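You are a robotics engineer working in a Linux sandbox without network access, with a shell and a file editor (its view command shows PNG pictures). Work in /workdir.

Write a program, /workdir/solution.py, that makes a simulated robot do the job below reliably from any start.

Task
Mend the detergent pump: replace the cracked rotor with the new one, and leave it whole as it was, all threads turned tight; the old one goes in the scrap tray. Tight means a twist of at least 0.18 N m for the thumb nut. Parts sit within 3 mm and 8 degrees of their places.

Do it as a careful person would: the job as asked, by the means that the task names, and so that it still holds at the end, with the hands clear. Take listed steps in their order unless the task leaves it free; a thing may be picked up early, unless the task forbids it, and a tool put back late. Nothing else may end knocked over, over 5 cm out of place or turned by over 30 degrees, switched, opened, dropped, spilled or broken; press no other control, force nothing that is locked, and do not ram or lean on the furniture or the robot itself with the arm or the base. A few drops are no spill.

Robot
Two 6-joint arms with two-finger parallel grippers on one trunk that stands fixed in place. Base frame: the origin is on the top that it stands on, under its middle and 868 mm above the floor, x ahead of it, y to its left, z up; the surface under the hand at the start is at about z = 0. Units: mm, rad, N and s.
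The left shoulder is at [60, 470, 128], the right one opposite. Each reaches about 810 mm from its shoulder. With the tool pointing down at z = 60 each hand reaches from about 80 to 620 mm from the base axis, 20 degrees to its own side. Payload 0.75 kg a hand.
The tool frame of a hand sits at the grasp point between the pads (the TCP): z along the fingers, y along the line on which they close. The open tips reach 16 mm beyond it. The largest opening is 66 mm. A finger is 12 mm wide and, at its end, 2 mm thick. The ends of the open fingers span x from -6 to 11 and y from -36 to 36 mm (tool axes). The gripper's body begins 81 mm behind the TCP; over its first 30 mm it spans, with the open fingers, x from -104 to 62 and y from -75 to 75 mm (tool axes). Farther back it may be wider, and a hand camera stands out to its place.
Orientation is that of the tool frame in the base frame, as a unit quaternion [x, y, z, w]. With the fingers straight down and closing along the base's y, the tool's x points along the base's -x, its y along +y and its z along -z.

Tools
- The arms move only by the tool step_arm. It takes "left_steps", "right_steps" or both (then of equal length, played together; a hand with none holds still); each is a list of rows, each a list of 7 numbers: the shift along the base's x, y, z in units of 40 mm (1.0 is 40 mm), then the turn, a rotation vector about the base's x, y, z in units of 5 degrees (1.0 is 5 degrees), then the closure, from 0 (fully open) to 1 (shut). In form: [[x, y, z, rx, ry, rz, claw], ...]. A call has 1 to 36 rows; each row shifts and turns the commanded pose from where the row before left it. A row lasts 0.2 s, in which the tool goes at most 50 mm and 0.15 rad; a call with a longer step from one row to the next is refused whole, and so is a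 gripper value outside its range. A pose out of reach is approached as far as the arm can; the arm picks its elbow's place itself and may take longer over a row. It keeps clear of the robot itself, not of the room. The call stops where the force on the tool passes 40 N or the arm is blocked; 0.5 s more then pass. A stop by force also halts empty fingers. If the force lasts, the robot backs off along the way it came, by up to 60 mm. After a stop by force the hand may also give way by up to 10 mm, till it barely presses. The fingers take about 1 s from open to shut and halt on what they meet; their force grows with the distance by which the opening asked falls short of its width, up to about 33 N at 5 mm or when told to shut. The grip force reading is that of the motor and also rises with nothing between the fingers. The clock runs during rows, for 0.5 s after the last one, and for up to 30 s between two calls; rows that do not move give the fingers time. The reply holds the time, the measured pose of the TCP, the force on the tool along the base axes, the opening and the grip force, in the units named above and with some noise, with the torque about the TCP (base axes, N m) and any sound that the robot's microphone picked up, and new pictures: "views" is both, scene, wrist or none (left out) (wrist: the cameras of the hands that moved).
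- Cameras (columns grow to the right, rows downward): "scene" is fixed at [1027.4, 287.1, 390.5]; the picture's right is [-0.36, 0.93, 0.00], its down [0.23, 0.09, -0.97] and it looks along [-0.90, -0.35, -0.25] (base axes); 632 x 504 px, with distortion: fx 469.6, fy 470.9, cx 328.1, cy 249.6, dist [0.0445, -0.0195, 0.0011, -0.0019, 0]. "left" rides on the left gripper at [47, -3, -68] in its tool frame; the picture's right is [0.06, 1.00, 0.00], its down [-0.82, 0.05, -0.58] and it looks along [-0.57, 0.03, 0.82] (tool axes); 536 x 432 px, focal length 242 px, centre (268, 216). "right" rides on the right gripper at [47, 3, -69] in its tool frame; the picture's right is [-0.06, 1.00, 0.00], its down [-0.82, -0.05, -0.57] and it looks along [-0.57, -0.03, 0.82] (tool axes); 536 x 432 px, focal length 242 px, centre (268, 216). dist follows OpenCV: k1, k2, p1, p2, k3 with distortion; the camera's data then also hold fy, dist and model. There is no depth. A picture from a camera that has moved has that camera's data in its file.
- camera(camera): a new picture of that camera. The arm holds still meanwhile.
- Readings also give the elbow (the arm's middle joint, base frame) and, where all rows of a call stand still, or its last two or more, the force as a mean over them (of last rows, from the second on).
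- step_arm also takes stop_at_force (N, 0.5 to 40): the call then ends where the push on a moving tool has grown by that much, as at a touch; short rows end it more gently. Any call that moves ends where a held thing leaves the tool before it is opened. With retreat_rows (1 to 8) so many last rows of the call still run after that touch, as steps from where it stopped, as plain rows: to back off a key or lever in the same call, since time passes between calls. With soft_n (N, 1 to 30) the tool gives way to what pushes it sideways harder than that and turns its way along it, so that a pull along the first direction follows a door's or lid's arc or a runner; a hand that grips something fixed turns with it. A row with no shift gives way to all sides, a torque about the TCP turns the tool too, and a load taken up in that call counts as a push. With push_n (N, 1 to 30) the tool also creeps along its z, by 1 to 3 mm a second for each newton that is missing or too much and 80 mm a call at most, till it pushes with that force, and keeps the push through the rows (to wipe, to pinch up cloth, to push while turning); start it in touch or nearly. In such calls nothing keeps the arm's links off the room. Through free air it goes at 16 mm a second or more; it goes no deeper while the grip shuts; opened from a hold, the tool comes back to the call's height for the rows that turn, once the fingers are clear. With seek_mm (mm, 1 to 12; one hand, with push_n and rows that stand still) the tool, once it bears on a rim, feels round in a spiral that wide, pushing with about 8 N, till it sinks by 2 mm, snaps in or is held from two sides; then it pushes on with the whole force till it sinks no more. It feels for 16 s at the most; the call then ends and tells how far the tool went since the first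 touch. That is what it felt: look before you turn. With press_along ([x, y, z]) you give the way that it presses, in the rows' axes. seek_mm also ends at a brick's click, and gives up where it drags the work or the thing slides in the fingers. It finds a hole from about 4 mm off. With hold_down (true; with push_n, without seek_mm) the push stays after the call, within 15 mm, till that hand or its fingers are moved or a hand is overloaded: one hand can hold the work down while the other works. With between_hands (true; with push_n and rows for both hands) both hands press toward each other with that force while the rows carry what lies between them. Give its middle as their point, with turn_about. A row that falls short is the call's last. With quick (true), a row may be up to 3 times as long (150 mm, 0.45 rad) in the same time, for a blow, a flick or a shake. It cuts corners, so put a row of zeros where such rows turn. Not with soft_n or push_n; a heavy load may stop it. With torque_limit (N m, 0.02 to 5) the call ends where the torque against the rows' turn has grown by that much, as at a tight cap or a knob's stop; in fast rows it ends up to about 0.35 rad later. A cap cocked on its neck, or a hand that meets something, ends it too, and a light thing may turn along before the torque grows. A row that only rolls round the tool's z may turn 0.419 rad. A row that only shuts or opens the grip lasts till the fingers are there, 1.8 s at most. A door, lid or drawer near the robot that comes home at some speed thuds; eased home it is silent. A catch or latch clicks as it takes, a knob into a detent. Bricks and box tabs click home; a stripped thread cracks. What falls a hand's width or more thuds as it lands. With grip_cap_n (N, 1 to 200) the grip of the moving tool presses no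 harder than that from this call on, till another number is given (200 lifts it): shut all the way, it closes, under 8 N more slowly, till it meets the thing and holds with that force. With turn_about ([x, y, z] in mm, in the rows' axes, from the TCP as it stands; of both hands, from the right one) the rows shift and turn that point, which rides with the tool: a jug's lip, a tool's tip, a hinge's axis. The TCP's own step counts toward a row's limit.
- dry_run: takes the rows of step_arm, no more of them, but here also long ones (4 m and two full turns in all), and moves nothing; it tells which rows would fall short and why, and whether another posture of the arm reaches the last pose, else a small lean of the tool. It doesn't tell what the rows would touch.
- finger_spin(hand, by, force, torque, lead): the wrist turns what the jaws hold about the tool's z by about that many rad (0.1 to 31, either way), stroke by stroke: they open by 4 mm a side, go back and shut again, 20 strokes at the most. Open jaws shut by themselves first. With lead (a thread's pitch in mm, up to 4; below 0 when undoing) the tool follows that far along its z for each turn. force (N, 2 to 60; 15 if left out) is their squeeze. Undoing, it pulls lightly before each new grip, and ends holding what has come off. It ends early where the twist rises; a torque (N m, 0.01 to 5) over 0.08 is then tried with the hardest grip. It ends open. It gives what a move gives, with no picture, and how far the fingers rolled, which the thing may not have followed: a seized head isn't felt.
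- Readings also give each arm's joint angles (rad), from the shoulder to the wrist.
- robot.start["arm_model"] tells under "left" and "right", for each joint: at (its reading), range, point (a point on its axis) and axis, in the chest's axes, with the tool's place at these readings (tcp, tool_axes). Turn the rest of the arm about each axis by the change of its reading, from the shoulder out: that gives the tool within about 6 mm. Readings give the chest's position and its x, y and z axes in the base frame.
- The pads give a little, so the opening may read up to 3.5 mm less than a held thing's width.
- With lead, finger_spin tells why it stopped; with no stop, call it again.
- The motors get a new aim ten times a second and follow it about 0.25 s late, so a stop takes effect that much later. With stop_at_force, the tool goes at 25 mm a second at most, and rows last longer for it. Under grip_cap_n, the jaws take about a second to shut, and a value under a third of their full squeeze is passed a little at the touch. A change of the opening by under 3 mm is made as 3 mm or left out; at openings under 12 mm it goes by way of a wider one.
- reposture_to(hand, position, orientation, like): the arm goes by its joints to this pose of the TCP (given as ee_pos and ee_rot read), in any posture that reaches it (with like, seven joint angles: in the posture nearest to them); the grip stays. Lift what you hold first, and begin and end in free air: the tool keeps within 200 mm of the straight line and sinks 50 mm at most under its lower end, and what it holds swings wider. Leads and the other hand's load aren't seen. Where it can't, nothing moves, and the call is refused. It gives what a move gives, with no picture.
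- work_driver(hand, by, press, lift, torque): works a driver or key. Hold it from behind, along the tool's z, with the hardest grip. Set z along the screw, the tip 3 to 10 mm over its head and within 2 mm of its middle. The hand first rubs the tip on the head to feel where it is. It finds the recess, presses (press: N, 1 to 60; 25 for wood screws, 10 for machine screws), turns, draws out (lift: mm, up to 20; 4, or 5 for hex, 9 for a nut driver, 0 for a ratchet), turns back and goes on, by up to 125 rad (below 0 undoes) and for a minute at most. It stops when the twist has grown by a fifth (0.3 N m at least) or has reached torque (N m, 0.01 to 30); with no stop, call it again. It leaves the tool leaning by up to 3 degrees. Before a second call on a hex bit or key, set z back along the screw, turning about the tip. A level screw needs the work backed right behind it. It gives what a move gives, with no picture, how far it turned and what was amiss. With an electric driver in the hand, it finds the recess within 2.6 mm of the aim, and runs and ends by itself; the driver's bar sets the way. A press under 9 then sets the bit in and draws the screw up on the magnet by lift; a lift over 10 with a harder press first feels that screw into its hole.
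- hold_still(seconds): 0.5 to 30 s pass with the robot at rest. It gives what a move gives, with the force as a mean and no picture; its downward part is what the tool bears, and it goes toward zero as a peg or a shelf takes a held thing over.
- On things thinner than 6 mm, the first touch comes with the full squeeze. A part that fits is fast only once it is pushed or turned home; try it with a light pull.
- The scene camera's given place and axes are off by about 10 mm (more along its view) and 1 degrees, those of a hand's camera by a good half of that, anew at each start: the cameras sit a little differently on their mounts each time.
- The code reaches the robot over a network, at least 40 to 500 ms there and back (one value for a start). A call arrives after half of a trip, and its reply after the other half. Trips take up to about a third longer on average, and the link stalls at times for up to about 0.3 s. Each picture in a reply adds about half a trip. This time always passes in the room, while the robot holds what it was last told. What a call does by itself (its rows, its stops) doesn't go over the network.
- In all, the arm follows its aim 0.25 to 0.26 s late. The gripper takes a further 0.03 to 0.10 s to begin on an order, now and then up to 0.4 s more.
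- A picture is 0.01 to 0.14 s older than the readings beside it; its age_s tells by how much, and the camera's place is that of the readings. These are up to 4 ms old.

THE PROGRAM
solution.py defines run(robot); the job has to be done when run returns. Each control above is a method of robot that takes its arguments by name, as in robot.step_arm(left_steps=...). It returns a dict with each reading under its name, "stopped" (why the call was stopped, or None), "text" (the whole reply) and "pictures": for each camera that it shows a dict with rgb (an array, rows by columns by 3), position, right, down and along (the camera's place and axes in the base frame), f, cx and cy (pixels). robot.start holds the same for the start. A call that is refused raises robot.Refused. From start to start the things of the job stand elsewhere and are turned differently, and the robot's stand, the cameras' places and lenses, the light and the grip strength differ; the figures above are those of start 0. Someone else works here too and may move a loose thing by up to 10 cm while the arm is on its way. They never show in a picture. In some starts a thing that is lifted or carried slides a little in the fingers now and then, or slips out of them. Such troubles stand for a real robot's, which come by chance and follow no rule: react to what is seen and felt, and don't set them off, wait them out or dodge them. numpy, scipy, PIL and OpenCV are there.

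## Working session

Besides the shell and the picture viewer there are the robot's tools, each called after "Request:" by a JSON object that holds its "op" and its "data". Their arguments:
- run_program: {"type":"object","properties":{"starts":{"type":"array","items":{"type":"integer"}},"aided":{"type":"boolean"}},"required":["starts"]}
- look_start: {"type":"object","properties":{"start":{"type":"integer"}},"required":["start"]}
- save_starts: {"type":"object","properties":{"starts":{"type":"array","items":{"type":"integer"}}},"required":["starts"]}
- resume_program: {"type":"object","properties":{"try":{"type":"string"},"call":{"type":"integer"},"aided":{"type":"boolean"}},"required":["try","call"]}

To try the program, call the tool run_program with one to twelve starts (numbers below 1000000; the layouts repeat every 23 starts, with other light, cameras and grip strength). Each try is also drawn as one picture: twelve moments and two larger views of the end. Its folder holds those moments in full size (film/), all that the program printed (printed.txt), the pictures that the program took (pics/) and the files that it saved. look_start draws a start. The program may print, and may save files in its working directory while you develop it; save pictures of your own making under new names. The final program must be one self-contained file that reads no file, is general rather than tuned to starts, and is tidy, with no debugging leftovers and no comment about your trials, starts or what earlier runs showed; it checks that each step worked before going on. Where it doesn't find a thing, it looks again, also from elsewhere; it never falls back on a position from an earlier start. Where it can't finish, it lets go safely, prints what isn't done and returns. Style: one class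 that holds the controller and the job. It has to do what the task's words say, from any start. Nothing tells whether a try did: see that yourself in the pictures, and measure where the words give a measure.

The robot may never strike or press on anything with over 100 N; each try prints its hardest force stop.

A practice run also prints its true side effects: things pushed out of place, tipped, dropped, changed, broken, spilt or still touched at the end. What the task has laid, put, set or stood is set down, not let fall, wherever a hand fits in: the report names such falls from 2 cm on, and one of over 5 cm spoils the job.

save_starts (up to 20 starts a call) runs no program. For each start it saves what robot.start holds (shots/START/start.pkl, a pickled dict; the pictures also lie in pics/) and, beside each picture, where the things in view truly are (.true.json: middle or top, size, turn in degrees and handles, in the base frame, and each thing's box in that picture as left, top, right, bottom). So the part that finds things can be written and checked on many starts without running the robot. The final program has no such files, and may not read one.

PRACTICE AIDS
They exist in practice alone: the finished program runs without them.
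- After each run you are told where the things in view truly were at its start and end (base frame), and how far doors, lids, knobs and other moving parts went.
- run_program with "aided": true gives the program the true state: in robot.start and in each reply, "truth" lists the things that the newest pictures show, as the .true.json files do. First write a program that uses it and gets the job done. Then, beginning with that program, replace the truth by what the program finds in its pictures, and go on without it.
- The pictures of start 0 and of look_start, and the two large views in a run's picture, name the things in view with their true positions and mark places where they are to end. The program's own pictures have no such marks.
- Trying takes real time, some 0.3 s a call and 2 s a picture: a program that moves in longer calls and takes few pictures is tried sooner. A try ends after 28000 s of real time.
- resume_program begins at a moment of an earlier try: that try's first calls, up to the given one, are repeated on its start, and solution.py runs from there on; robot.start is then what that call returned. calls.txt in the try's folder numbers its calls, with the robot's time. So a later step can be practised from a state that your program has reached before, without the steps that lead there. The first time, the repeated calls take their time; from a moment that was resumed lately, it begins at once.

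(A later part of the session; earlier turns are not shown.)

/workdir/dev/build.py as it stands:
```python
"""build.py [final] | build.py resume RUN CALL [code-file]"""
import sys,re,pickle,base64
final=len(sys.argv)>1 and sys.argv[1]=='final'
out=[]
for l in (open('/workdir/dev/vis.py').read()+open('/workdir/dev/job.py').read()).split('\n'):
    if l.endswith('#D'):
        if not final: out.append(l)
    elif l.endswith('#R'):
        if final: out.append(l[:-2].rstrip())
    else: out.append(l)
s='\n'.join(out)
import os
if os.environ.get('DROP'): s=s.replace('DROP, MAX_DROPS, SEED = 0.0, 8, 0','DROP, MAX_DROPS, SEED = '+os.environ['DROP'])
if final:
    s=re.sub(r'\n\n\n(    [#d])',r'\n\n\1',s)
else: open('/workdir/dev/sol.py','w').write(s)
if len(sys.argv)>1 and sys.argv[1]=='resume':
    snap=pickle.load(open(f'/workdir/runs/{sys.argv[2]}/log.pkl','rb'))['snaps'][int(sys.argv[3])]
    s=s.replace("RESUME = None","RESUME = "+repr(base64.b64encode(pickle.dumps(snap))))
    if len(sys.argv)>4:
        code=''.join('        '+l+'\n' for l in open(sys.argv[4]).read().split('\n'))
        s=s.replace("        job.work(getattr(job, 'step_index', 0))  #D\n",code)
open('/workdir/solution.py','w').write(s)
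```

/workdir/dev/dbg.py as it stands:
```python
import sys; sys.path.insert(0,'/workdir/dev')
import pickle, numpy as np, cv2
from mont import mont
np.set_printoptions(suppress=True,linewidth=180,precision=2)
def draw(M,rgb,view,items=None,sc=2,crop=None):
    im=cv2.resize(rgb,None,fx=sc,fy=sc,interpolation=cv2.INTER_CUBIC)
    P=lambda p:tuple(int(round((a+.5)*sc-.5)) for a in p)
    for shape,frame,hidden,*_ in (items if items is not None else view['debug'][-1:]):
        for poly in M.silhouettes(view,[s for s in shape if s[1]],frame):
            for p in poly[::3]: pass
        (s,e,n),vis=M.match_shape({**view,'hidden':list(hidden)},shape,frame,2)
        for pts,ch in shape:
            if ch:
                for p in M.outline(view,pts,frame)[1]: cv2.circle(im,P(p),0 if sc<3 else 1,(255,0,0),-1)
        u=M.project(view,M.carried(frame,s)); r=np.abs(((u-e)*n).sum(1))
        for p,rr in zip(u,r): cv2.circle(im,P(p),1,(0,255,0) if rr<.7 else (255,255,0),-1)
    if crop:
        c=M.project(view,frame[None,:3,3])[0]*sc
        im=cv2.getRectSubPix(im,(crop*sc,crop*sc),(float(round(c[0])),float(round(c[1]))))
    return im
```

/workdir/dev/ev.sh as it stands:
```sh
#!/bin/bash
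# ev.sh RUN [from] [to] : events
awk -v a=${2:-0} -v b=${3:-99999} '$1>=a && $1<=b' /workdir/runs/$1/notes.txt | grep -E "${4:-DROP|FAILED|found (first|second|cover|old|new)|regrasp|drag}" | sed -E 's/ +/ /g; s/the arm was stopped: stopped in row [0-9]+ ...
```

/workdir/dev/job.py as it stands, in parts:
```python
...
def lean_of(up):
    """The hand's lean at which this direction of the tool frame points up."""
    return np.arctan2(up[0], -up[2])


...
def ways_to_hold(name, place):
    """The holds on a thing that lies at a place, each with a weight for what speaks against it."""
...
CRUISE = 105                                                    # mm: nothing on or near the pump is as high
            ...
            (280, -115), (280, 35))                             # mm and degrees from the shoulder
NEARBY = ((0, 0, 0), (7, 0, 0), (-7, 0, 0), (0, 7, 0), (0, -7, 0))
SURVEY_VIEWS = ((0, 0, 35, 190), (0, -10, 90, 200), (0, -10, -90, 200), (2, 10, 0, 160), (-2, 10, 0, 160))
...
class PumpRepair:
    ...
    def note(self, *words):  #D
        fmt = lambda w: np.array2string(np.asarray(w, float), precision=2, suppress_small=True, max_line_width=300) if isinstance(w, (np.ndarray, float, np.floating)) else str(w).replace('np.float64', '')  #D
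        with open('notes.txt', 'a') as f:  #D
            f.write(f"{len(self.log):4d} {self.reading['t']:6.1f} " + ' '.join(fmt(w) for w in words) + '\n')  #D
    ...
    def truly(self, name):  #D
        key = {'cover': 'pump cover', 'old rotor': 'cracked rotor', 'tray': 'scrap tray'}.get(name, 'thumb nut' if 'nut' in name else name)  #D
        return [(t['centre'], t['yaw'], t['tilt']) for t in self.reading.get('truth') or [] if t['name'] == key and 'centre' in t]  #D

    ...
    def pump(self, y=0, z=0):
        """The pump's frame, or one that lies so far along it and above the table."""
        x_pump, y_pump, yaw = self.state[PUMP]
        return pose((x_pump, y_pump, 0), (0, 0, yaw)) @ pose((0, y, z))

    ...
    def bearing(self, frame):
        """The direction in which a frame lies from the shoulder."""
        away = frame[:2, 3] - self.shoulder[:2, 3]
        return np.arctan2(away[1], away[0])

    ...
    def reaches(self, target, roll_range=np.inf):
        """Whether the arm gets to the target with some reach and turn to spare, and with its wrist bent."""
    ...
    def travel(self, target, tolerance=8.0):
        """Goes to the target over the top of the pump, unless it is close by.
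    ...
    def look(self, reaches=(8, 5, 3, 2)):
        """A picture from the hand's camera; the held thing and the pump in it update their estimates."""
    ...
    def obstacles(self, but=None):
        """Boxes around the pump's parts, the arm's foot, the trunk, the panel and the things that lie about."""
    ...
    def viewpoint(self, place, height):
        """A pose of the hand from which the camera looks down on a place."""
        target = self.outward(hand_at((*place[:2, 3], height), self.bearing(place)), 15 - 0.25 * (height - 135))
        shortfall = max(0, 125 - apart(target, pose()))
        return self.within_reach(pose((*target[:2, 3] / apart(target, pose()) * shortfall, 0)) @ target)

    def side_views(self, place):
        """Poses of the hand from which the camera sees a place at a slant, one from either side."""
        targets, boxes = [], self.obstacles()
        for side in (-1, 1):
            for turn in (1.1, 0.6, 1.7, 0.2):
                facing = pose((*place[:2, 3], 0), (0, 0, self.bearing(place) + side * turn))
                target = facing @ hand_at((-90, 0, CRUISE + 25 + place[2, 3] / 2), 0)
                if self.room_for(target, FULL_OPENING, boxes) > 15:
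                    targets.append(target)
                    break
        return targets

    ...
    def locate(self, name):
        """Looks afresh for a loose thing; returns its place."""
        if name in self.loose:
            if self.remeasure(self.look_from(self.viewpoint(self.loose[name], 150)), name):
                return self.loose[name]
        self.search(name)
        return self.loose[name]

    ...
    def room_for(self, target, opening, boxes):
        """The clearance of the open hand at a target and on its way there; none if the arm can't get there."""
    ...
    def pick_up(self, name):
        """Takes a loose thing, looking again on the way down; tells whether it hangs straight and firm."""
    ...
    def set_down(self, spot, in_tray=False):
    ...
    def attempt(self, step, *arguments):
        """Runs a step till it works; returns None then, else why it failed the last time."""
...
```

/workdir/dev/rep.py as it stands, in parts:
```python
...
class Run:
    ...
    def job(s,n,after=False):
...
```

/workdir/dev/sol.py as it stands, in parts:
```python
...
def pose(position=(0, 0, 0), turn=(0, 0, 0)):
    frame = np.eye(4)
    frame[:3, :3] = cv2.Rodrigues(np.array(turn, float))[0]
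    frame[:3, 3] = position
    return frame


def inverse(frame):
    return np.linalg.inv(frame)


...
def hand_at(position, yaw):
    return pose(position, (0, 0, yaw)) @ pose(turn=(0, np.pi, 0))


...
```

View /workdir/runs/037_start57/film.png

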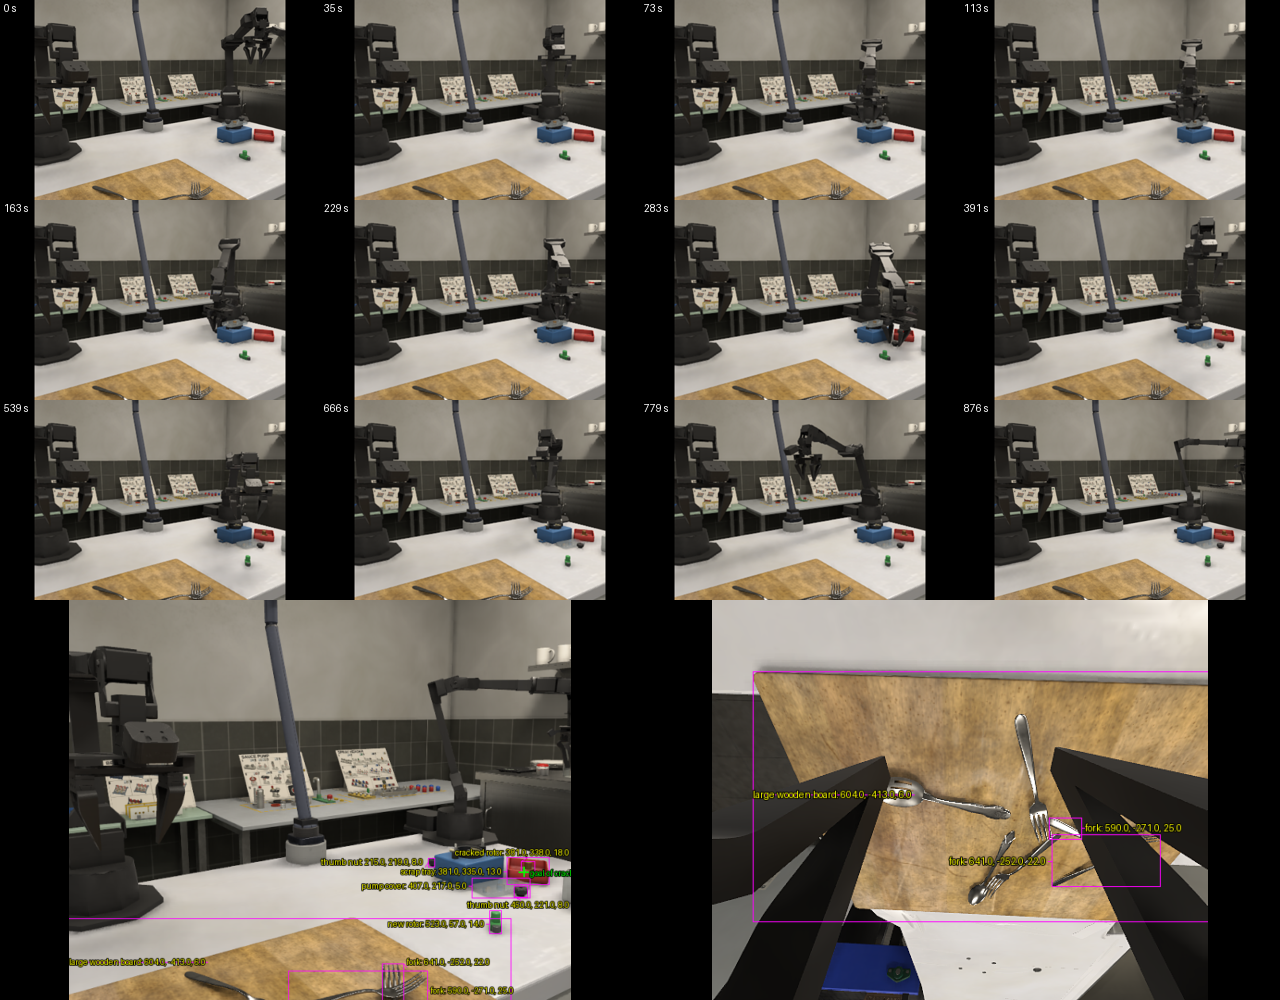

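```bash
cd /workdir && sed -n 256,284p dev/job.py; cat dev/rep.py; cat dev/res.py; cat dev/v18.py; python3 dev/v18.py 037_start57 258 262 265 268 279 280 281
```

```text
    def bearing(self, frame):
        """The direction in which a frame lies from the shoulder."""
        away = frame[:2, 3] - self.shoulder[:2, 3]
        return np.arctan2(away[1], away[0])

    def outward(self, frame, distance):
        direction = self.bearing(frame)
        return pose((distance * np.cos(direction), distance * np.sin(direction), 0)) @ frame

    def reaches(self, target, roll_range=np.inf):
        """Whether the arm gets to the target with some reach and turn to spare, and with its wrist bent."""
        try:
            joints = self.joints_for(self.outward(target, 15))
        except RuntimeError:
            return False
        inside = (joints > self.ranges[:, 0] + 0.1) & (joints < self.ranges[:, 1] - 0.1)
        return bool(inside[:5].all() and joints[4] > 0.3 and abs(joints[5]) < roll_range)

    def within_reach(self, target):
        """The target, or if the arm can't get there, the nearest pose on the way to the middle of its reach."""
        way = 400 - apart(target, self.shoulder)
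        for distance in np.arange(0, abs(way), 15) * np.sign(way):
            if self.reaches(self.outward(target, distance)):
                return self.outward(target, distance)
        return self.outward(target, way)

    def rolled(self, target, roll):
        """The target, turned about the tool's z till the last joint stands at roll."""
        return target @ pose(turn=(0, 0, self.joints_for(target)[5] - roll))
from dbg import *
import importlib, json, glob, os
import sol as M; from sol import *
from PIL import Image
class Run:
        s.path=path if path.startswith('/') else '/workdir/runs/'+path
        s.d=pickle.load(open(s.path+'/log.pkl','rb')); s.log=s.d['log']
        s.start=dict(s.d['start']); s.start['pictures']={'left':s.pic(0)} if os.path.exists(s.path+'/pics/000_left.json') else {}
        s.off=s.d.get('offset',0)
    def pic(s,n):
        if n: n=sorted(int(os.path.basename(f).split('_')[0]) for f in glob.glob(s.path+'/pics/*_left.json'))[s.shots().index(n)-len(s.shots())]
        j=json.load(open(f'{s.path}/pics/{n:03d}_left.json'))
        p={k:(np.array(v) if isinstance(v,list) else v) for k,v in j.items()}
        p['rgb']=np.array(Image.open(f'{s.path}/pics/{n:03d}_left.png').convert('RGB')); return p
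    def fresh(s):
        if 'snaps' not in s.d: return PumpRepair(s)
        import copy
        j=PumpRepair.__new__(PumpRepair); j.__dict__.update(copy.deepcopy(s.d['snaps'][min(s.d['snaps'])]),robot=s,log=[],snaps={}); return j
    def shots(s): return [i+1 for i,e in enumerate(s.log) if e['options'].get('views')]
    def looks(s): return [i+1 for i,e in enumerate(s.log) if 'state' in e]
    def job(s,n,after=False):
        e=s.log[n-1]; j=s.fresh(); j.note=lambda *a:None
        j.reading=dict(e); j.reading['pictures']={'left':s.pic(n)}
        j.state=e['state_after' if after and 'state_after' in e else 'state'].copy(); j.doubt=e['doubt'].copy(); j.gains=s.d['gains']
        j.rotor,j.has_cover,j.nuts_on=e['flags']; j.rotor='old rotor' if j.rotor is True else j.rotor; j.held,j.hold,j.loose=e['held'],e['hold'],e['loose']
        j.calibration=j.pump_known=True; j.joints=j.solve(j.read_pose())
        v=make_view(j.reading['pictures']['left'],j.gains)
        v['hidden']=silhouettes(v,finger_shape(j.reading['left_width']),inverse(j.mount()))
        if j.held: v['hidden']+=silhouettes(v,THINGS[j.held]['shape'],inverse(j.mount())@j.hold)
        v['camera']=j.hand()@j.mount()
        return j,v
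    def truth(s,n=None):
        t=s.d['start'].get('truth') if n is None else s.log[n-1].get('truth')
        return t
"""res.py RUN LOGCALL -> the call number in calls.txt"""
import sys
k=0
for l in open(f'/workdir/runs/{sys.argv[1]}/calls.txt'):
    w=l.split()
    if len(w)>3 and w[3]=='step_arm':
        k+=1
        if k==int(sys.argv[2]): print(w[0]); break
from rep import *
import sys
R=Run(sys.argv[1])
for n in map(int,sys.argv[2:]):
    e=R.log[n-1]; q=e['left_joint angles']; f=pose(e['left_ee_pos'],Rotation.from_quat(e['left_ee_rot']).as_rotvec())
    print(n,np.array(q)[JOINTS],f[:3,3].round(),'z',f[:3,2],'x',f[:3,0],'F',e['left_contact_force'],'w',e['left_width'],[x[:70] for x in e['extra']][:1])
258 [ 0.74  0.78  0.66 -0.02  1.74 -0.06] [464. 107. 142.] z [-0.01  0.04 -1.  ] x [-0.7   0.71  0.03] F [-4.1, 4.8, -2.0] w 31.5 []
262 [ 0.73  0.83  0.77 -0.03  1.56  2.3 ] [478. 101.  79.] z [ 0.01  0.03 -1.  ] x [-0.   -1.   -0.03] F [-3.7, 4.2, -0.5] w 31.5 []
265 [ 0.73  0.94  0.66 -0.03  1.55  2.29] [491.  90.  48.] z [ 0.01  0.03 -1.  ] x [-0.01 -1.   -0.03] F [1.1, -0.9, 0.8] w 31.5 []
268 [ 0.73  0.95  0.7  -0.03  1.5   2.29] [490.  90.  30.] z [ 0.01  0.03 -1.  ] x [-0.01 -1.   -0.03] F [2.5, -3.4, 3.1] w 13.5 []
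279 [ 0.74  0.51  0.73 -0.03  1.92 -0.06] [418. 152. 259.] z [ 0.01  0.03 -1.  ] x [-0.7   0.71  0.01] F [4.0, -4.0, 2.1] w 66.0 []
280 [ 0.73  0.75  0.67 -0.02  1.74 -0.06] [468. 112. 154.] z [ 0.01  0.02 -1.  ] x [-0.71  0.7   0.01] F [-4.1, 3.7, -1.4] w 66.0 []
281 [ 0.73  0.75  0.68 -0.03  1.73 -0.06] [469. 113. 152.] z [ 0.01  0.03 -1.  ] x [-0.71  0.7   0.01] F [1.0, -0.5, 0.4] w 66.0 []
```

```bash
cd /workdir/dev && cat > v26.py <<'E'
from rep import *
R=Run('037_start57')
j,v=R.job(281,True)
j.meets_itself=lambda *a:False
print(j.ranges)
for z in (25,60,105,140,180):
  for lean in (0,0.3,0.5,0.66,-0.3,-0.55):
    for yaw in (0,np.pi):
      r=400
      b=-0.72
      while j.reaches(j.shoulder@pose(turn=(0,0,b))@pose((r,0,z),(0,0,yaw))@pose(turn=(0,np.pi+lean,0))): r+=5
      print(z,lean,round(yaw,1),r-5,end=' | ')
  print()
print(j.side_views(pose((527,60,14))))
E
python3 v26.py
```

```text
[[-3.05  3.05]
 [-1.82  1.22]
 [ 0.03  3.11]
 [-3.05  3.05]
 [-1.83  2.2 ]
 [-3.05  3.05]]
25 0 0 575 | 25 0 3.1 575 | 25 0.3 0 515 | 25 0.3 3.1 635 | 25 0.5 0 480 | 25 0.5 3.1 670 | 25 0.66 0 445 | 25 0.66 3.1 395 | 25 -0.3 0 635 | 25 -0.3 3.1 515 | 25 -0.55 0 395 | 25 -0.55 3.1 470 | 
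60 0 0 570 | 60 0 3.1 570 | 60 0.3 0 515 | 60 0.3 3.1 630 | 60 0.5 0 470 | 60 0.5 3.1 670 | 60 0.66 0 430 | 60 0.66 3.1 395 | 60 -0.3 0 630 | 60 -0.3 3.1 515 | 60 -0.55 0 680 | 60 -0.55 3.1 460 | 
105 0 0 560 | 105 0 3.1 560 | 105 0.3 0 500 | 105 0.3 3.1 620 | 105 0.5 0 450 | 105 0.5 3.1 660 | 105 0.66 0 405 | 105 0.66 3.1 690 | 105 -0.3 0 620 | 105 -0.3 3.1 500 | 105 -0.55 0 670 | 105 -0.55 3.1 440 | 
140 0 0 545 | 140 0 3.1 545 | 140 0.3 0 485 | 140 0.3 3.1 610 | 140 0.5 0 430 | 140 0.5 3.1 650 | 140 0.66 0 395 | 140 0.66 3.1 685 | 140 -0.3 0 610 | 140 -0.3 3.1 485 | 140 -0.55 0 660 | 140 -0.55 3.1 415 | 
180 0 0 530 | 180 0 3.1 530 | 180 0.3 0 460 | 180 0.3 3.1 595 | 180 0.5 0 395 | 180 0.5 3.1 635 | 180 0.66 0 395 | 180 0.66 3.1 670 | 180 -0.3 0 595 | 180 -0.3 3.1 460 | 180 -0.55 0 645 | 180 -0.55 3.1 395 | 
[]
```

```bash
cd /workdir && python3 - <<'E'
import json,glob,numpy as np,os
rows=[]
for s in range(23):
    fs=glob.glob(f'shots/{s}/**/*.true.json',recursive=True)
    d={}
    for f in fs:
        t=json.load(open(f))
        t=t if isinstance(t,list) else t.get('things',t)
        for x in t:
            if 'centre' in x: d[x['name']]=x['centre']
    if 'new rotor' in d:
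        r=np.array(d['new rotor'][:2]); 
        print(s,d.get('pump cover'),d['new rotor'],round(np.linalg.norm(r-(60,470))),round(np.linalg.norm(r-(60,-470))),d.get('scrap tray'))
E
```

```text
0 [220.0, 220.0, 69.0] [182.0, 93.0, 14.0] 396 576 [190.0, 343.0, 13.0]
1 [270.0, 220.0, 69.0] [210.0, -16.0, 14.0] 509 478 [206.0, 339.0, 13.0]
2 [320.0, 320.0, 69.0] [342.0, 42.0, 14.0] 513 585 [380.0, 201.0, 13.0]
3 [320.0, 220.0, 69.0] [279.0, 74.0, 14.0] 453 586 [310.0, 390.0, 13.0]
4 [270.0, 220.0, 69.0] [250.0, 60.0, 14.0] 452 563 [260.0, 390.0, 13.0]
5 [320.0, 220.0, 69.0] [219.0, 187.0, 14.0] 325 676 [418.0, 266.0, 13.0]
6 [170.0, 220.0, 69.0] [99.0, 55.0, 14.0] 417 526 [81.0, 269.0, 13.0]
7 [170.0, 270.0, 69.0] [253.0, 294.0, 14.0] 261 788 None
8 [270.0, 270.0, 69.0] [297.0, 66.0, 14.0] 468 586 [226.0, 382.0, 13.0]
9 [270.0, 220.0, 69.0] [181.0, 102.0, 14.0] 387 585 [359.0, 232.0, 13.0]
10 [320.0, 220.0, 69.0] [409.0, 5.0, 14.0] 581 589 [310.0, 390.0, 13.0]
11 [320.0, 220.0, 69.0] [488.0, 85.0, 14.0] 576 701 [381.0, 335.0, 13.0]
12 [270.0, 220.0, 69.0] [274.0, 82.0, 14.0] 443 592 [219.0, 342.0, 13.0]
13 [270.0, 270.0, 69.0] [330.0, 114.0, 14.0] 447 643 [213.0, 143.0, 13.0]
14 [270.0, 220.0, 69.0] [255.0, 76.0, 14.0] 440 580 [260.0, 390.0, 13.0]
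15 [270.0, 220.0, 69.0] [278.0, 73.0, 14.0] 453 585 [260.0, 390.0, 13.0]
16 [270.0, 220.0, 69.0] [222.0, 39.0, 14.0] 460 534 [296.0, 361.0, 13.0]
17 [220.0, 220.0, 69.0] [341.0, 105.0, 14.0] 461 640 [134.0, 275.0, 13.0]
18 [270.0, 220.0, 69.0] [292.0, 0.0, 14.0] 524 524 [260.0, 390.0, 13.0]
19 [270.0, 220.0, 69.0] [226.0, -49.0, 14.0] 545 453 [217.0, 340.0, 13.0]
20 [270.0, 220.0, 69.0] [241.0, 37.0, 14.0] 469 538 [260.0, 390.0, 13.0]
21 [270.0, 220.0, 69.0] [382.0, 30.0, 14.0] 545 595 [280.0, 352.0, 13.0]
22 [220.0, 220.0, 69.0] [141.0, 272.0, 14.0] 214 746 [125.0, 73.0, 13.0]
```

```bash
cd /workdir && python3 - <<'E'
s=open('dev/job.py').read()
old="""            for turn in (1.1, 0.6, 1.7, 0.2):
                facing = pose((*place[:2, 3], 0), (0, 0, self.bearing(place) + side * turn))
                target = facing @ hand_at((-90, 0, CRUISE + 25 + place[2, 3] / 2), 0)
"""
new="""            for back, turn in SIDE_VIEWS:
                facing = pose((*place[:2, 3], 0), (0, 0, self.bearing(place) + side * turn))
                target = facing @ hand_at((-back, 0, CRUISE + 25 + place[2, 3] / 2), 0)
"""
assert old in s
s=s.replace(old,new)
old="NEARBY = ("
new="SIDE_VIEWS = ((90, 1.1), (90, 0.6), (90, 1.7), (130, 0.6), (90, 0.2), (160, 0.5), (190, 0.4))    # mm back, rad\nNEARBY = ("
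s=s.replace(old,new,1)
open('dev/job.py','w').write(s)
E
python3 - <<'E'
import pickle
d=pickle.load(open('/workdir/runs/037_start57/log.pkl','rb'))
print([k for k in d['snaps'] if 270<k<285])
E
python3 dev/res.py 037_start57 276; W=200 dev/ev.sh 037_start57 270 280 "."
```

```text
[271, 272, 273, 274, 275, 276, 277, 278, 279, 280, 281, 282, 283, 284]
276
270 move [ 165.7 -135.5 50.7 -0.2 -0.0 92.1] miss [ 0. 0.9 -7.4] [ 0.5 0.2 -0.1] lag [ -0.2 6.6 -11.8 -1.0 -19.4 2.8] F [1.8, -1.2, -0.9]
271 hold new rotor [ 2.0 0. 30.4] [(55, 1.0, [-0.2, 0.0, 0.3], [-0.0, -0.2, 0.0]), (54, 1.0, [-0.2, 0.0, 0.2], [-0.0, -0.4, 0.0])]
271 wide False
271 pump 0 0. err [0.0 0.0 1.0] [-2.0 0.2 3.6] hand [ 165.5 -134.4 43.7 0.2 0.1 92.1]
272 move [ 143.2 -114.3 135.9 0.2 0.1 92.1] miss [ 0.5 0.1 -7.1] [1. 0.9 0.1] lag [ -0.2 -0.3 -13.3 -1.0 -16.8 4.1 ] F [0.8, -1.0, -1.9]
273 !! ['heard: thud']
273 DROP new rotor [ 129.2 -102.4 136.1 0.4 0.4 1.6]
273 FAILED fit_rotor dropped
275 fingers 31 -> 30.9 0.1
277 fingers 66 -> 66. 0.
278 move [ 92.9 -71.0 260. -0. -0. -42.2] miss [ 1.9 -1.5 5.8] [-0.2 -0.3 0.1] lag [ -0.2 -17.7 4.1 -1.0 -31.1 2.6] F [0.5, 0.6, -1.2]
279 wide False
279 pump 37 1. err [2.1 2.5 5.1] [-1.9 0.1 2.6] hand [ 96.5 -70.2 263.7 -0.1 -0.3 -43.2 ]
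280 move [ 144.1 -111.9 150. -0. -0. -41.8] miss [-0.9 -0.5 5.4] [-0.6 -0.3 -0.0] lag [ -0.1 -25. 35. -0.7 -47.5 2.1] F [-4.1, 3.7, -1.4]
```

```bash
cd /workdir && python3 dev/build.py resume 037_start57 277 && python3 dev/res.py 037_start57 277
```

```text
277
```

Request:
{"op": "resume_program", "data": {"try": "037_start57", "call": 277, "aided": true}}

```text
start 57: the program ran to its end; ended at 928 s after 398 calls; force stops 0; side effects: none; picture: runs/038_start57/film.png
truly, at the start (base frame, mm): new rotor middle [488.0, 85.0, 14.0], turned 2.0 degrees; pump cover middle [320.0, 220.0, 69.0], turned -90.0 degrees; thumb nut middle [320.0, 262.0, 82.0], turned -90.0 degrees; thumb nut middle [320.0, 178.0, 82.0], turned -90.0 degrees; cracked rotor middle [320.0, 220.0, 64.0], turned -90.0 degrees; scrap tray top [381.0, 335.0, 4.0], turned -53.0 degrees; large wooden board middle [604.0, -413.0, 6.0], turned -90.0 degrees; scrap tray middle [381.0, 335.0, 13.0], turned -53.0 degrees; fork middle [590.0, -271.0, 25.0], turned 68.0 degrees; belt switch middle [559.0, 385.0, 73.0], turned to 0.0 degrees (shut 0.0, open 50.0); green wash button middle [559.0, 329.0, 68.0], slid to -0.0 (shut 0.0, open 4.0); red stop button middle [559.0, 287.0, 68.0], slid to -0.0 (shut 0.0, open 4.0); main switch middle [559.0, 446.0, 73.0], turned to 0.0 degrees (shut 0.0, open 90.0); fork middle [641.0, -252.0, 22.0], turned 144.0 degrees
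truly, at the end (base frame, mm): new rotor middle [320.0, 220.0, 64.0], turned 90.0 degrees; pump cover middle [320.0, 219.0, 69.0], turned -89.0 degrees; thumb nut middle [320.0, 262.0, 82.0], turned -96.0 degrees; thumb nut middle [320.0, 178.0, 82.0], turned 104.0 degrees; cracked rotor middle [381.0, 338.0, 18.0], turned -83.0 degrees; scrap tray top [381.0, 335.0, 4.0], turned -53.0 degrees; scrap tray middle [381.0, 335.0, 13.0], turned -53.0 degrees; large wooden board middle [604.0, -413.0, 6.0], turned -90.0 degrees; green wash button middle [559.0, 329.0, 68.0], slid to -0.0 (shut 0.0, open 4.0); belt switch middle [559.0, 385.0, 73.0], turned to 0.0 degrees (shut 0.0, open 50.0); fork middle [590.0, -271.0, 25.0], turned 68.0 degrees; fork middle [641.0, -252.0, 22.0], turned 144.0 degrees
truly, parts that move: belt switch turns from 0 (shut) to 50 (open) degrees: 0 at the start, 0 to 0 on the way, 0 at the end; green wash button slides from 0 (shut) to 4 (open) mm: -0 at the start, -0 to -0 on the way, -0 at the end; red stop button slides from 0 (shut) to 4 (open) mm: -0 at the start, -0 to -0 on the way, -0 at the end; main switch turns from 0 (shut) to 90 (open) degrees: 0 at the start, 0 to 0 on the way, 0 at the end
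94 fit_cover: the cover lay too close to something els
118 fit_cover: the cover lay too close to something els
The first nut is tight at 0.35 N m.
The second nut is tight at 0.40 N m.
The pump is mended, and the cracked rotor lies in the tray.
```

```bash
cd /workdir && W=200 dev/ev.sh 038_start57 0 200 "STEP|FAILED|found|inspect|pick|DROP|regrasp|drag|set down|spot for|!!" | head -60; W=200 dev/ev.sh 037_start57 0 230 "spot for|set down"
```

```text
4 inspect new rotor [527.4 60.7 14. ] 12 [([523.0, 57.0, 14.0], -47.0, 0)]
8 found new rotor [526.7 60.4 15.4] tilt 0. yaw -135.4 rel [ 201.6 -165.2 1.4] [([523.0, 57.0, 14.0], -47.0, 0)]
8 STEP fit_rotor
10 pick new rotor [ 202.0 -165.5 1.3 -0. -0. -136.3] merit 11.1 room 57.0 hold up [ 0.3 0. -0.9] hand lean 0.3
27 regrasp new rotor [ 0.2 -0.0 -0.9] [-0.8 0.1 28.5]
30 spot for new rotor [-90. -75. 0. -0. 0. -0.]
30 set down new rotor [-89.6 -75.0 0.2 -0.0 -1.3 -30. ] tilt 1.3 hand lean 0.3
47 inspect new rotor [234.5 146.1 14. ] 12 [([230.0, 144.0, 14.0], 60.0, 0)]
51 found new rotor [234.1 146.4 14. ] tilt 0. yaw -29. rel [-89.9 -75.6 0. ] [([230.0, 144.0, 14.0], 60.0, 0)]
53 pick new rotor [-89.8 -75.9 -0.3 -0. -0. -29.9] merit 23.9 room 13.9 hold up [ 0. 0. -1.] hand lean -0.
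82 STEP fit_cover
85 pick cover [86.5 -3.3 0.0 -0. 0. -7.2] merit -197.8 room -6.5 hold up [ 0. 0. -1.] hand lean 0.
85 drag cover [86.5 0.1 26.0 0. -0. 89.3 ] [ -0. -35.] room 3.3 [([407.0, 217.0, 5.0], -97.0, 0)]
94 FAILED fit_cover the cover lay too close to something else
103 inspect cover [408.0 187.2 5. ] 3 [([404.0, 184.0, 5.0], -97.0, 0)]
107 found cover [406.8 187.6 5.4] tilt 0. yaw -6.3 rel [ 83.3 -36.5 0.4] [([404.0, 184.0, 5.0], -97.0, 0)]
107 STEP fit_cover
111 pick cover [ 83.1 -37.1 0.2 0. 0. -7.0] merit -226.1 room -7.2 hold up [ 0.6 0. -0.7] hand lean 0.6
111 drag cover [ 86.6 -37.1 26.2 -0. -0. -0.7 ] [ -0. -35.] room 19.5 [([404.0, 184.0, 5.0], -97.0, 0)]
118 FAILED fit_cover the cover lay too close to something else
127 inspect cover [403.4 158.7 5. ] 3 [([399.0, 155.0, 5.0], -95.0, 0)]
131 found cover [402.2 158.7 5.1] tilt 0. yaw -4.6 rel [ 78.3 -65.4 0.1] [([399.0, 155.0, 5.0], -95.0, 0)]
131 STEP fit_cover
133 pick cover [ 77.7 -66.2 0.4 -0. 0. -5.1] merit 19.2 room 15.2 hold up [ 0. 0. -1.] hand lean -0.
170 STEP fit_nut first nut
173 pick first nut [-104.4 -0.0 -0.0 -0. -0. 89.5] merit 24.7 room 17.9 hold up [ 0. 0. -1.] hand lean -0.
32 spot for first nut [-105. -0. 0. -0. 0. 0.]
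102 set down first nut [-105. -0. 0. 0. -0.0 90. ] tilt 0.0 hand lean -0.
116 spot for second nut [105. 0. 0. -0. 0. 0.]
182 set down second nut [105. 0. 0. -0. 0.0 90. ] tilt 0.0 hand lean 0.
197 spot for cover [ -0. -150. 0. -0. 0. 90.]
211 set down cover [ 0. -149.9 0.0 0.1 -0. -90. ] tilt 0.1 hand lean -0.
```

```bash
cd /workdir && cat > dev/c1.txt <<'E'
name='new rotor'
old=job.locate(name).copy()
def leaned(n,p):
    opts=[(a,h) for a,h in ways_to_hold(n,p) if -0.6<lean_of((p@inverse(h))[2,:3])<-0.5 and job.room_for(p@inverse(h),31,job.obstacles(but=n))>5]
    return opts[0][1]
job.best_hold=leaned
job.pick_up(name)
del job.best_hold
spot=job.shoulder@pose(turn=(0,0,job.bearing(old)))@pose((672,0,0))
job.find_lost=lambda:None
job.set_down(spot)
del job.find_lost
job.lost=None; job.loose[name]=old
job.note('PLACED', job.truly(name))
job.travel(job.viewpoint(job.pump(),200)); job.look()
print(job.attempt(job.fit_rotor))
E
python3 dev/build.py resume 037_start57 257 dev/c1.txt && python3 dev/res.py 037_start57 257
```

```text
257
```

Request:
{"op": "resume_program", "data": {"try": "037_start57", "call": 257, "aided": true}}

```text
start 57: the program crashed; ended at 511 s after 116 calls; force stops 0; side effects: none; picture: runs/039_start57/film.png
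truly, at the start (base frame, mm): new rotor middle [488.0, 85.0, 14.0], turned 2.0 degrees; pump cover middle [320.0, 220.0, 69.0], turned -90.0 degrees; thumb nut middle [320.0, 262.0, 82.0], turned -90.0 degrees; thumb nut middle [320.0, 178.0, 82.0], turned -90.0 degrees; cracked rotor middle [320.0, 220.0, 64.0], turned -90.0 degrees; scrap tray top [381.0, 335.0, 4.0], turned -53.0 degrees; large wooden board middle [604.0, -413.0, 6.0], turned -90.0 degrees; scrap tray middle [381.0, 335.0, 13.0], turned -53.0 degrees; fork middle [590.0, -271.0, 25.0], turned 68.0 degrees; belt switch middle [559.0, 385.0, 73.0], turned to 0.0 degrees (shut 0.0, open 50.0); green wash button middle [559.0, 329.0, 68.0], slid to -0.0 (shut 0.0, open 4.0); red stop button middle [559.0, 287.0, 68.0], slid to -0.0 (shut 0.0, open 4.0); main switch middle [559.0, 446.0, 73.0], turned to 0.0 degrees (shut 0.0, open 90.0); fork middle [641.0, -252.0, 22.0], turned 144.0 degrees
truly, at the end (base frame, mm): new rotor middle [320.0, 220.0, 64.0], turned 90.0 degrees; pump cover middle [407.0, 217.0, 5.0], turned -97.0 degrees; thumb nut middle [450.0, 221.0, 8.0], turned 1.0 degrees; thumb nut middle [215.0, 219.0, 8.0], turned 21.0 degrees; cracked rotor middle [381.0, 338.0, 18.0], turned -83.0 degrees; scrap tray top [381.0, 335.0, 4.0], turned -53.0 degrees; scrap tray middle [381.0, 335.0, 13.0], turned -53.0 degrees; red stop button middle [559.0, 287.0, 68.0], slid to -0.0 (shut 0.0, open 4.0); large wooden board middle [604.0, -413.0, 6.0], turned -90.0 degrees; fork middle [590.0, -271.0, 25.0], turned 68.0 degrees; fork middle [641.0, -252.0, 22.0], turned 144.0 degrees
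truly, parts that move: belt switch turns from 0 (shut) to 50 (open) degrees: 0 at the start, 0 to 0 on the way, 0 at the end; green wash button slides from 0 (shut) to 4 (open) mm: -0 at the start, -0 to -0 on the way, -0 at the end; red stop button slides from 0 (shut) to 4 (open) mm: -0 at the start, -0 to -0 on the way, -0 at the end; main switch turns from 0 (shut) to 90 (open) degrees: 0 at the start, 0 to 0 on the way, 0 at the end
None
Traceback (most recent call last):
  File "solution.py", line 1728, in run
    pickle.dump(dict(log=job.log, snaps=job.snaps, start={k: v for k, v in robot.start.items() if k != 'pictures'}, mount=job.given_mount, gains=job.gains), open('log.pkl', 'wb'))  #D
    ~~~~~~~~~~~^^^^^^^^^^^^^^^^^^^^^^^^^^^^^^^^^^^^^^^^^^^^^^^^^^^^^^^^^^^^^^^^^^^^^^^^^^^^^^^^^^^^^^^^^^^^^^^^^^^^^^^^^^^^^^^^^^^^^^^^^^^^^^^^^^^^^^^^^^^^^^^^^^^^^^^^^^^^^^^^^^^^
AttributeError: Can't get local object 'run.<locals>.leaned'
```

```bash
cd /workdir && W=200 dev/ev.sh 039_start57 0 200 "PLACED|STEP|FAILED|found|inspect|pick|DROP|regrasp|drag|set down|spot for|!!" | head -40; for s in 52 53 54 55 56 58 59; do echo == $s; W=150 dev/ev.sh 037_start$s 0 9999 "DROP|FAILED|!!" | head -12; done
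```

```text
17 set down new rotor [ 236.9 -202.2 0.2 -0.6 0.6 -42.2] tilt 0.9 hand lean -0.5
28 PLACED [([560.0, 22.0, 14.0], 48.0, 0)]
31 STEP fit_rotor
39 inspect new rotor [565.0 26.6 14. ] 12 [([560.0, 22.0, 14.0], 48.0, 0)]
43 found new rotor [563.9 26.4 14.5] tilt 0. yaw -40.9 rel [ 238.4 -199.6 0.5] [([560.0, 22.0, 14.0], 48.0, 0)]
43 pick new rotor [ 238.4 -199.6 0.5 -0. 0. -41.6] merit 11.4 room 46.7 hold up [-0.5 0. -0.8] hand lean -0.5
58 regrasp new rotor [-0.5 0.0 -0.8] [13.3 0.2 27.9]
61 spot for new rotor [-90. -75. 0. -0. 0. -0.]
61 set down new rotor [-90.0 -75.0 0.0 -0.2 0.1 -30. ] tilt 0.3 hand lean -0.5
80 inspect new rotor [234.6 145.4 14. ] 12 [([230.0, 143.0, 14.0], 61.0, 0)]
84 found new rotor [234.2 145.6 14. ] tilt 0. yaw 151.6 rel [-89.7 -76.4 0. ] [([230.0, 143.0, 14.0], 61.0, 0)]
86 pick new rotor [-89.7 -76.8 -0.3 -0. -0. -28.8] merit 24.0 room 14.1 hold up [ 0. 0. -1.] hand lean -0.
== 52
429 !! ['stopped in row 21 (left hand): the torque grew by the amount asked
532 !! ['stopped in row 23 (left hand): the torque grew by the amount asked
== 53
307 DROP cover [-135.6 -12.8 37.5 0.1 0.3 0.1]
307 FAILED fit_cover dropped
368 DROP first nut [ -1.8 -42.7 128.5 -0.8 -0.0 98.9]
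368 FAILED fit_nut dropped
472 !! ['stopped in row 22 (left hand): the torque grew by the amount asked
576 !! ['stopped in row 22 (left hand): the torque grew by the amount asked
== 54
242 !! ['stopped in row 2 (left hand): the held thing left the tool
242 FAILED scrap_rotor stopped in row 2 (left hand): the held thing left the tool
344 !! ['stopped in row 5 (left hand): the held thing left the tool
344 FAILED fit_cover stopped in row 5 (left hand): the held thing left the tool
368 DROP cover [ 101.7 -100.3 124.6 -0.0 0.3 88.7]
368 FAILED fit_cover dropped
392 DROP cover [100.4 -99.1 87.9 0.4 0.5 87.2]
392 FAILED fit_cover dropped
417 !! ['stopped in row 5 (left hand): the held thing left the tool
417 FAILED fit_cover stopped in row 5 (left hand): the held thing left the tool
558 !! ['stopped in row 21 (left hand): the torque grew by the amount asked
595 DROP second nut [-95.0 -59.8 91.7 -0.1 0.2 26.7]
== 55
105 DROP first nut [-109.7 1.1 56.3 0.1 0.2 89.9]
105 FAILED remove_nut dropped
197 !! ['heard: thud']
197 DROP second nut [ 89.0 -90.9 73.2 -0.6 0.2 89.8]
197 FAILED remove_nut dropped
230 !! ['heard: thud']
230 DROP cover [ 34.3 152.6 124.9 -0.0 0.0 0.4]
230 FAILED remove_cover dropped
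446 !! ['stopped in row 22 (left hand): the torque grew by the amount asked
547 !! ['stopped in row 20 (left hand): the torque grew by the amount asked
== 56
192 DROP second nut [105.4 0.6 37.5 -0.2 -0.0 89.8]
192 FAILED remove_nut dropped
279 DROP new rotor [ 94.7 -201.3 95.9 1.2 0.9 63.6]
279 FAILED fit_rotor dropped
470 !! ['stopped in row 21 (left hand): the torque grew by the amount asked
581 !! ['stopped in row 22 (left hand): the torque grew by the amount asked
== 58
239 DROP old rotor [ 3.2 0.3 105.5 0.3 0.3 -0.0]
239 FAILED scrap_rotor dropped
302 DROP new rotor [ 6.0 -140.4 135.3 0.0 0.3 3.1]
302 FAILED fit_rotor dropped
325 FAILED fit_rotor the new rotor has been moved
357 DROP new rotor [ 85.1 56.5 130.1 -26.9 -1.4 80.6]
357 FAILED fit_rotor dropped
572 !! ['stopped in row 21 (left hand): the torque grew by the amount asked
673 !! ['stopped in row 20 (left hand): the torque grew by the amount asked
== 59
191 !! ['heard: thud']
191 DROP second nut [103.6 57.9 73.0 -0.2 -0.3 89.4]
191 FAILED remove_nut dropped
222 DROP second nut [ 127.2 54.7 38.7 -0.4 -1.3 -103.2]
222 FAILED remove_nut dropped
255 !! ['stopped in row 4 (left hand): the held thing left the tool
255 FAILED remove_nut stopped in row 4 (left hand): the held thing left the tool
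328 !! ['heard: thud']
328 DROP cover [142.1 -75. 119.0 0.4 -0.2 0.8]
328 FAILED remove_cover dropped
526 !! ['stopped in row 21 (left hand): the torque grew by the amount asked
717 !! ['stopped in row 21 (left hand): the torque grew by the amount asked
```

```bash
cd /workdir && cp dev/job.py dev/job_v6.py && DROP="0.3, 3, 11" python3 dev/build.py && grep -n "DROP, MAX" solution.py
```

```text
1699:DROP, MAX_DROPS, SEED = 0.3, 3, 11  #D
```

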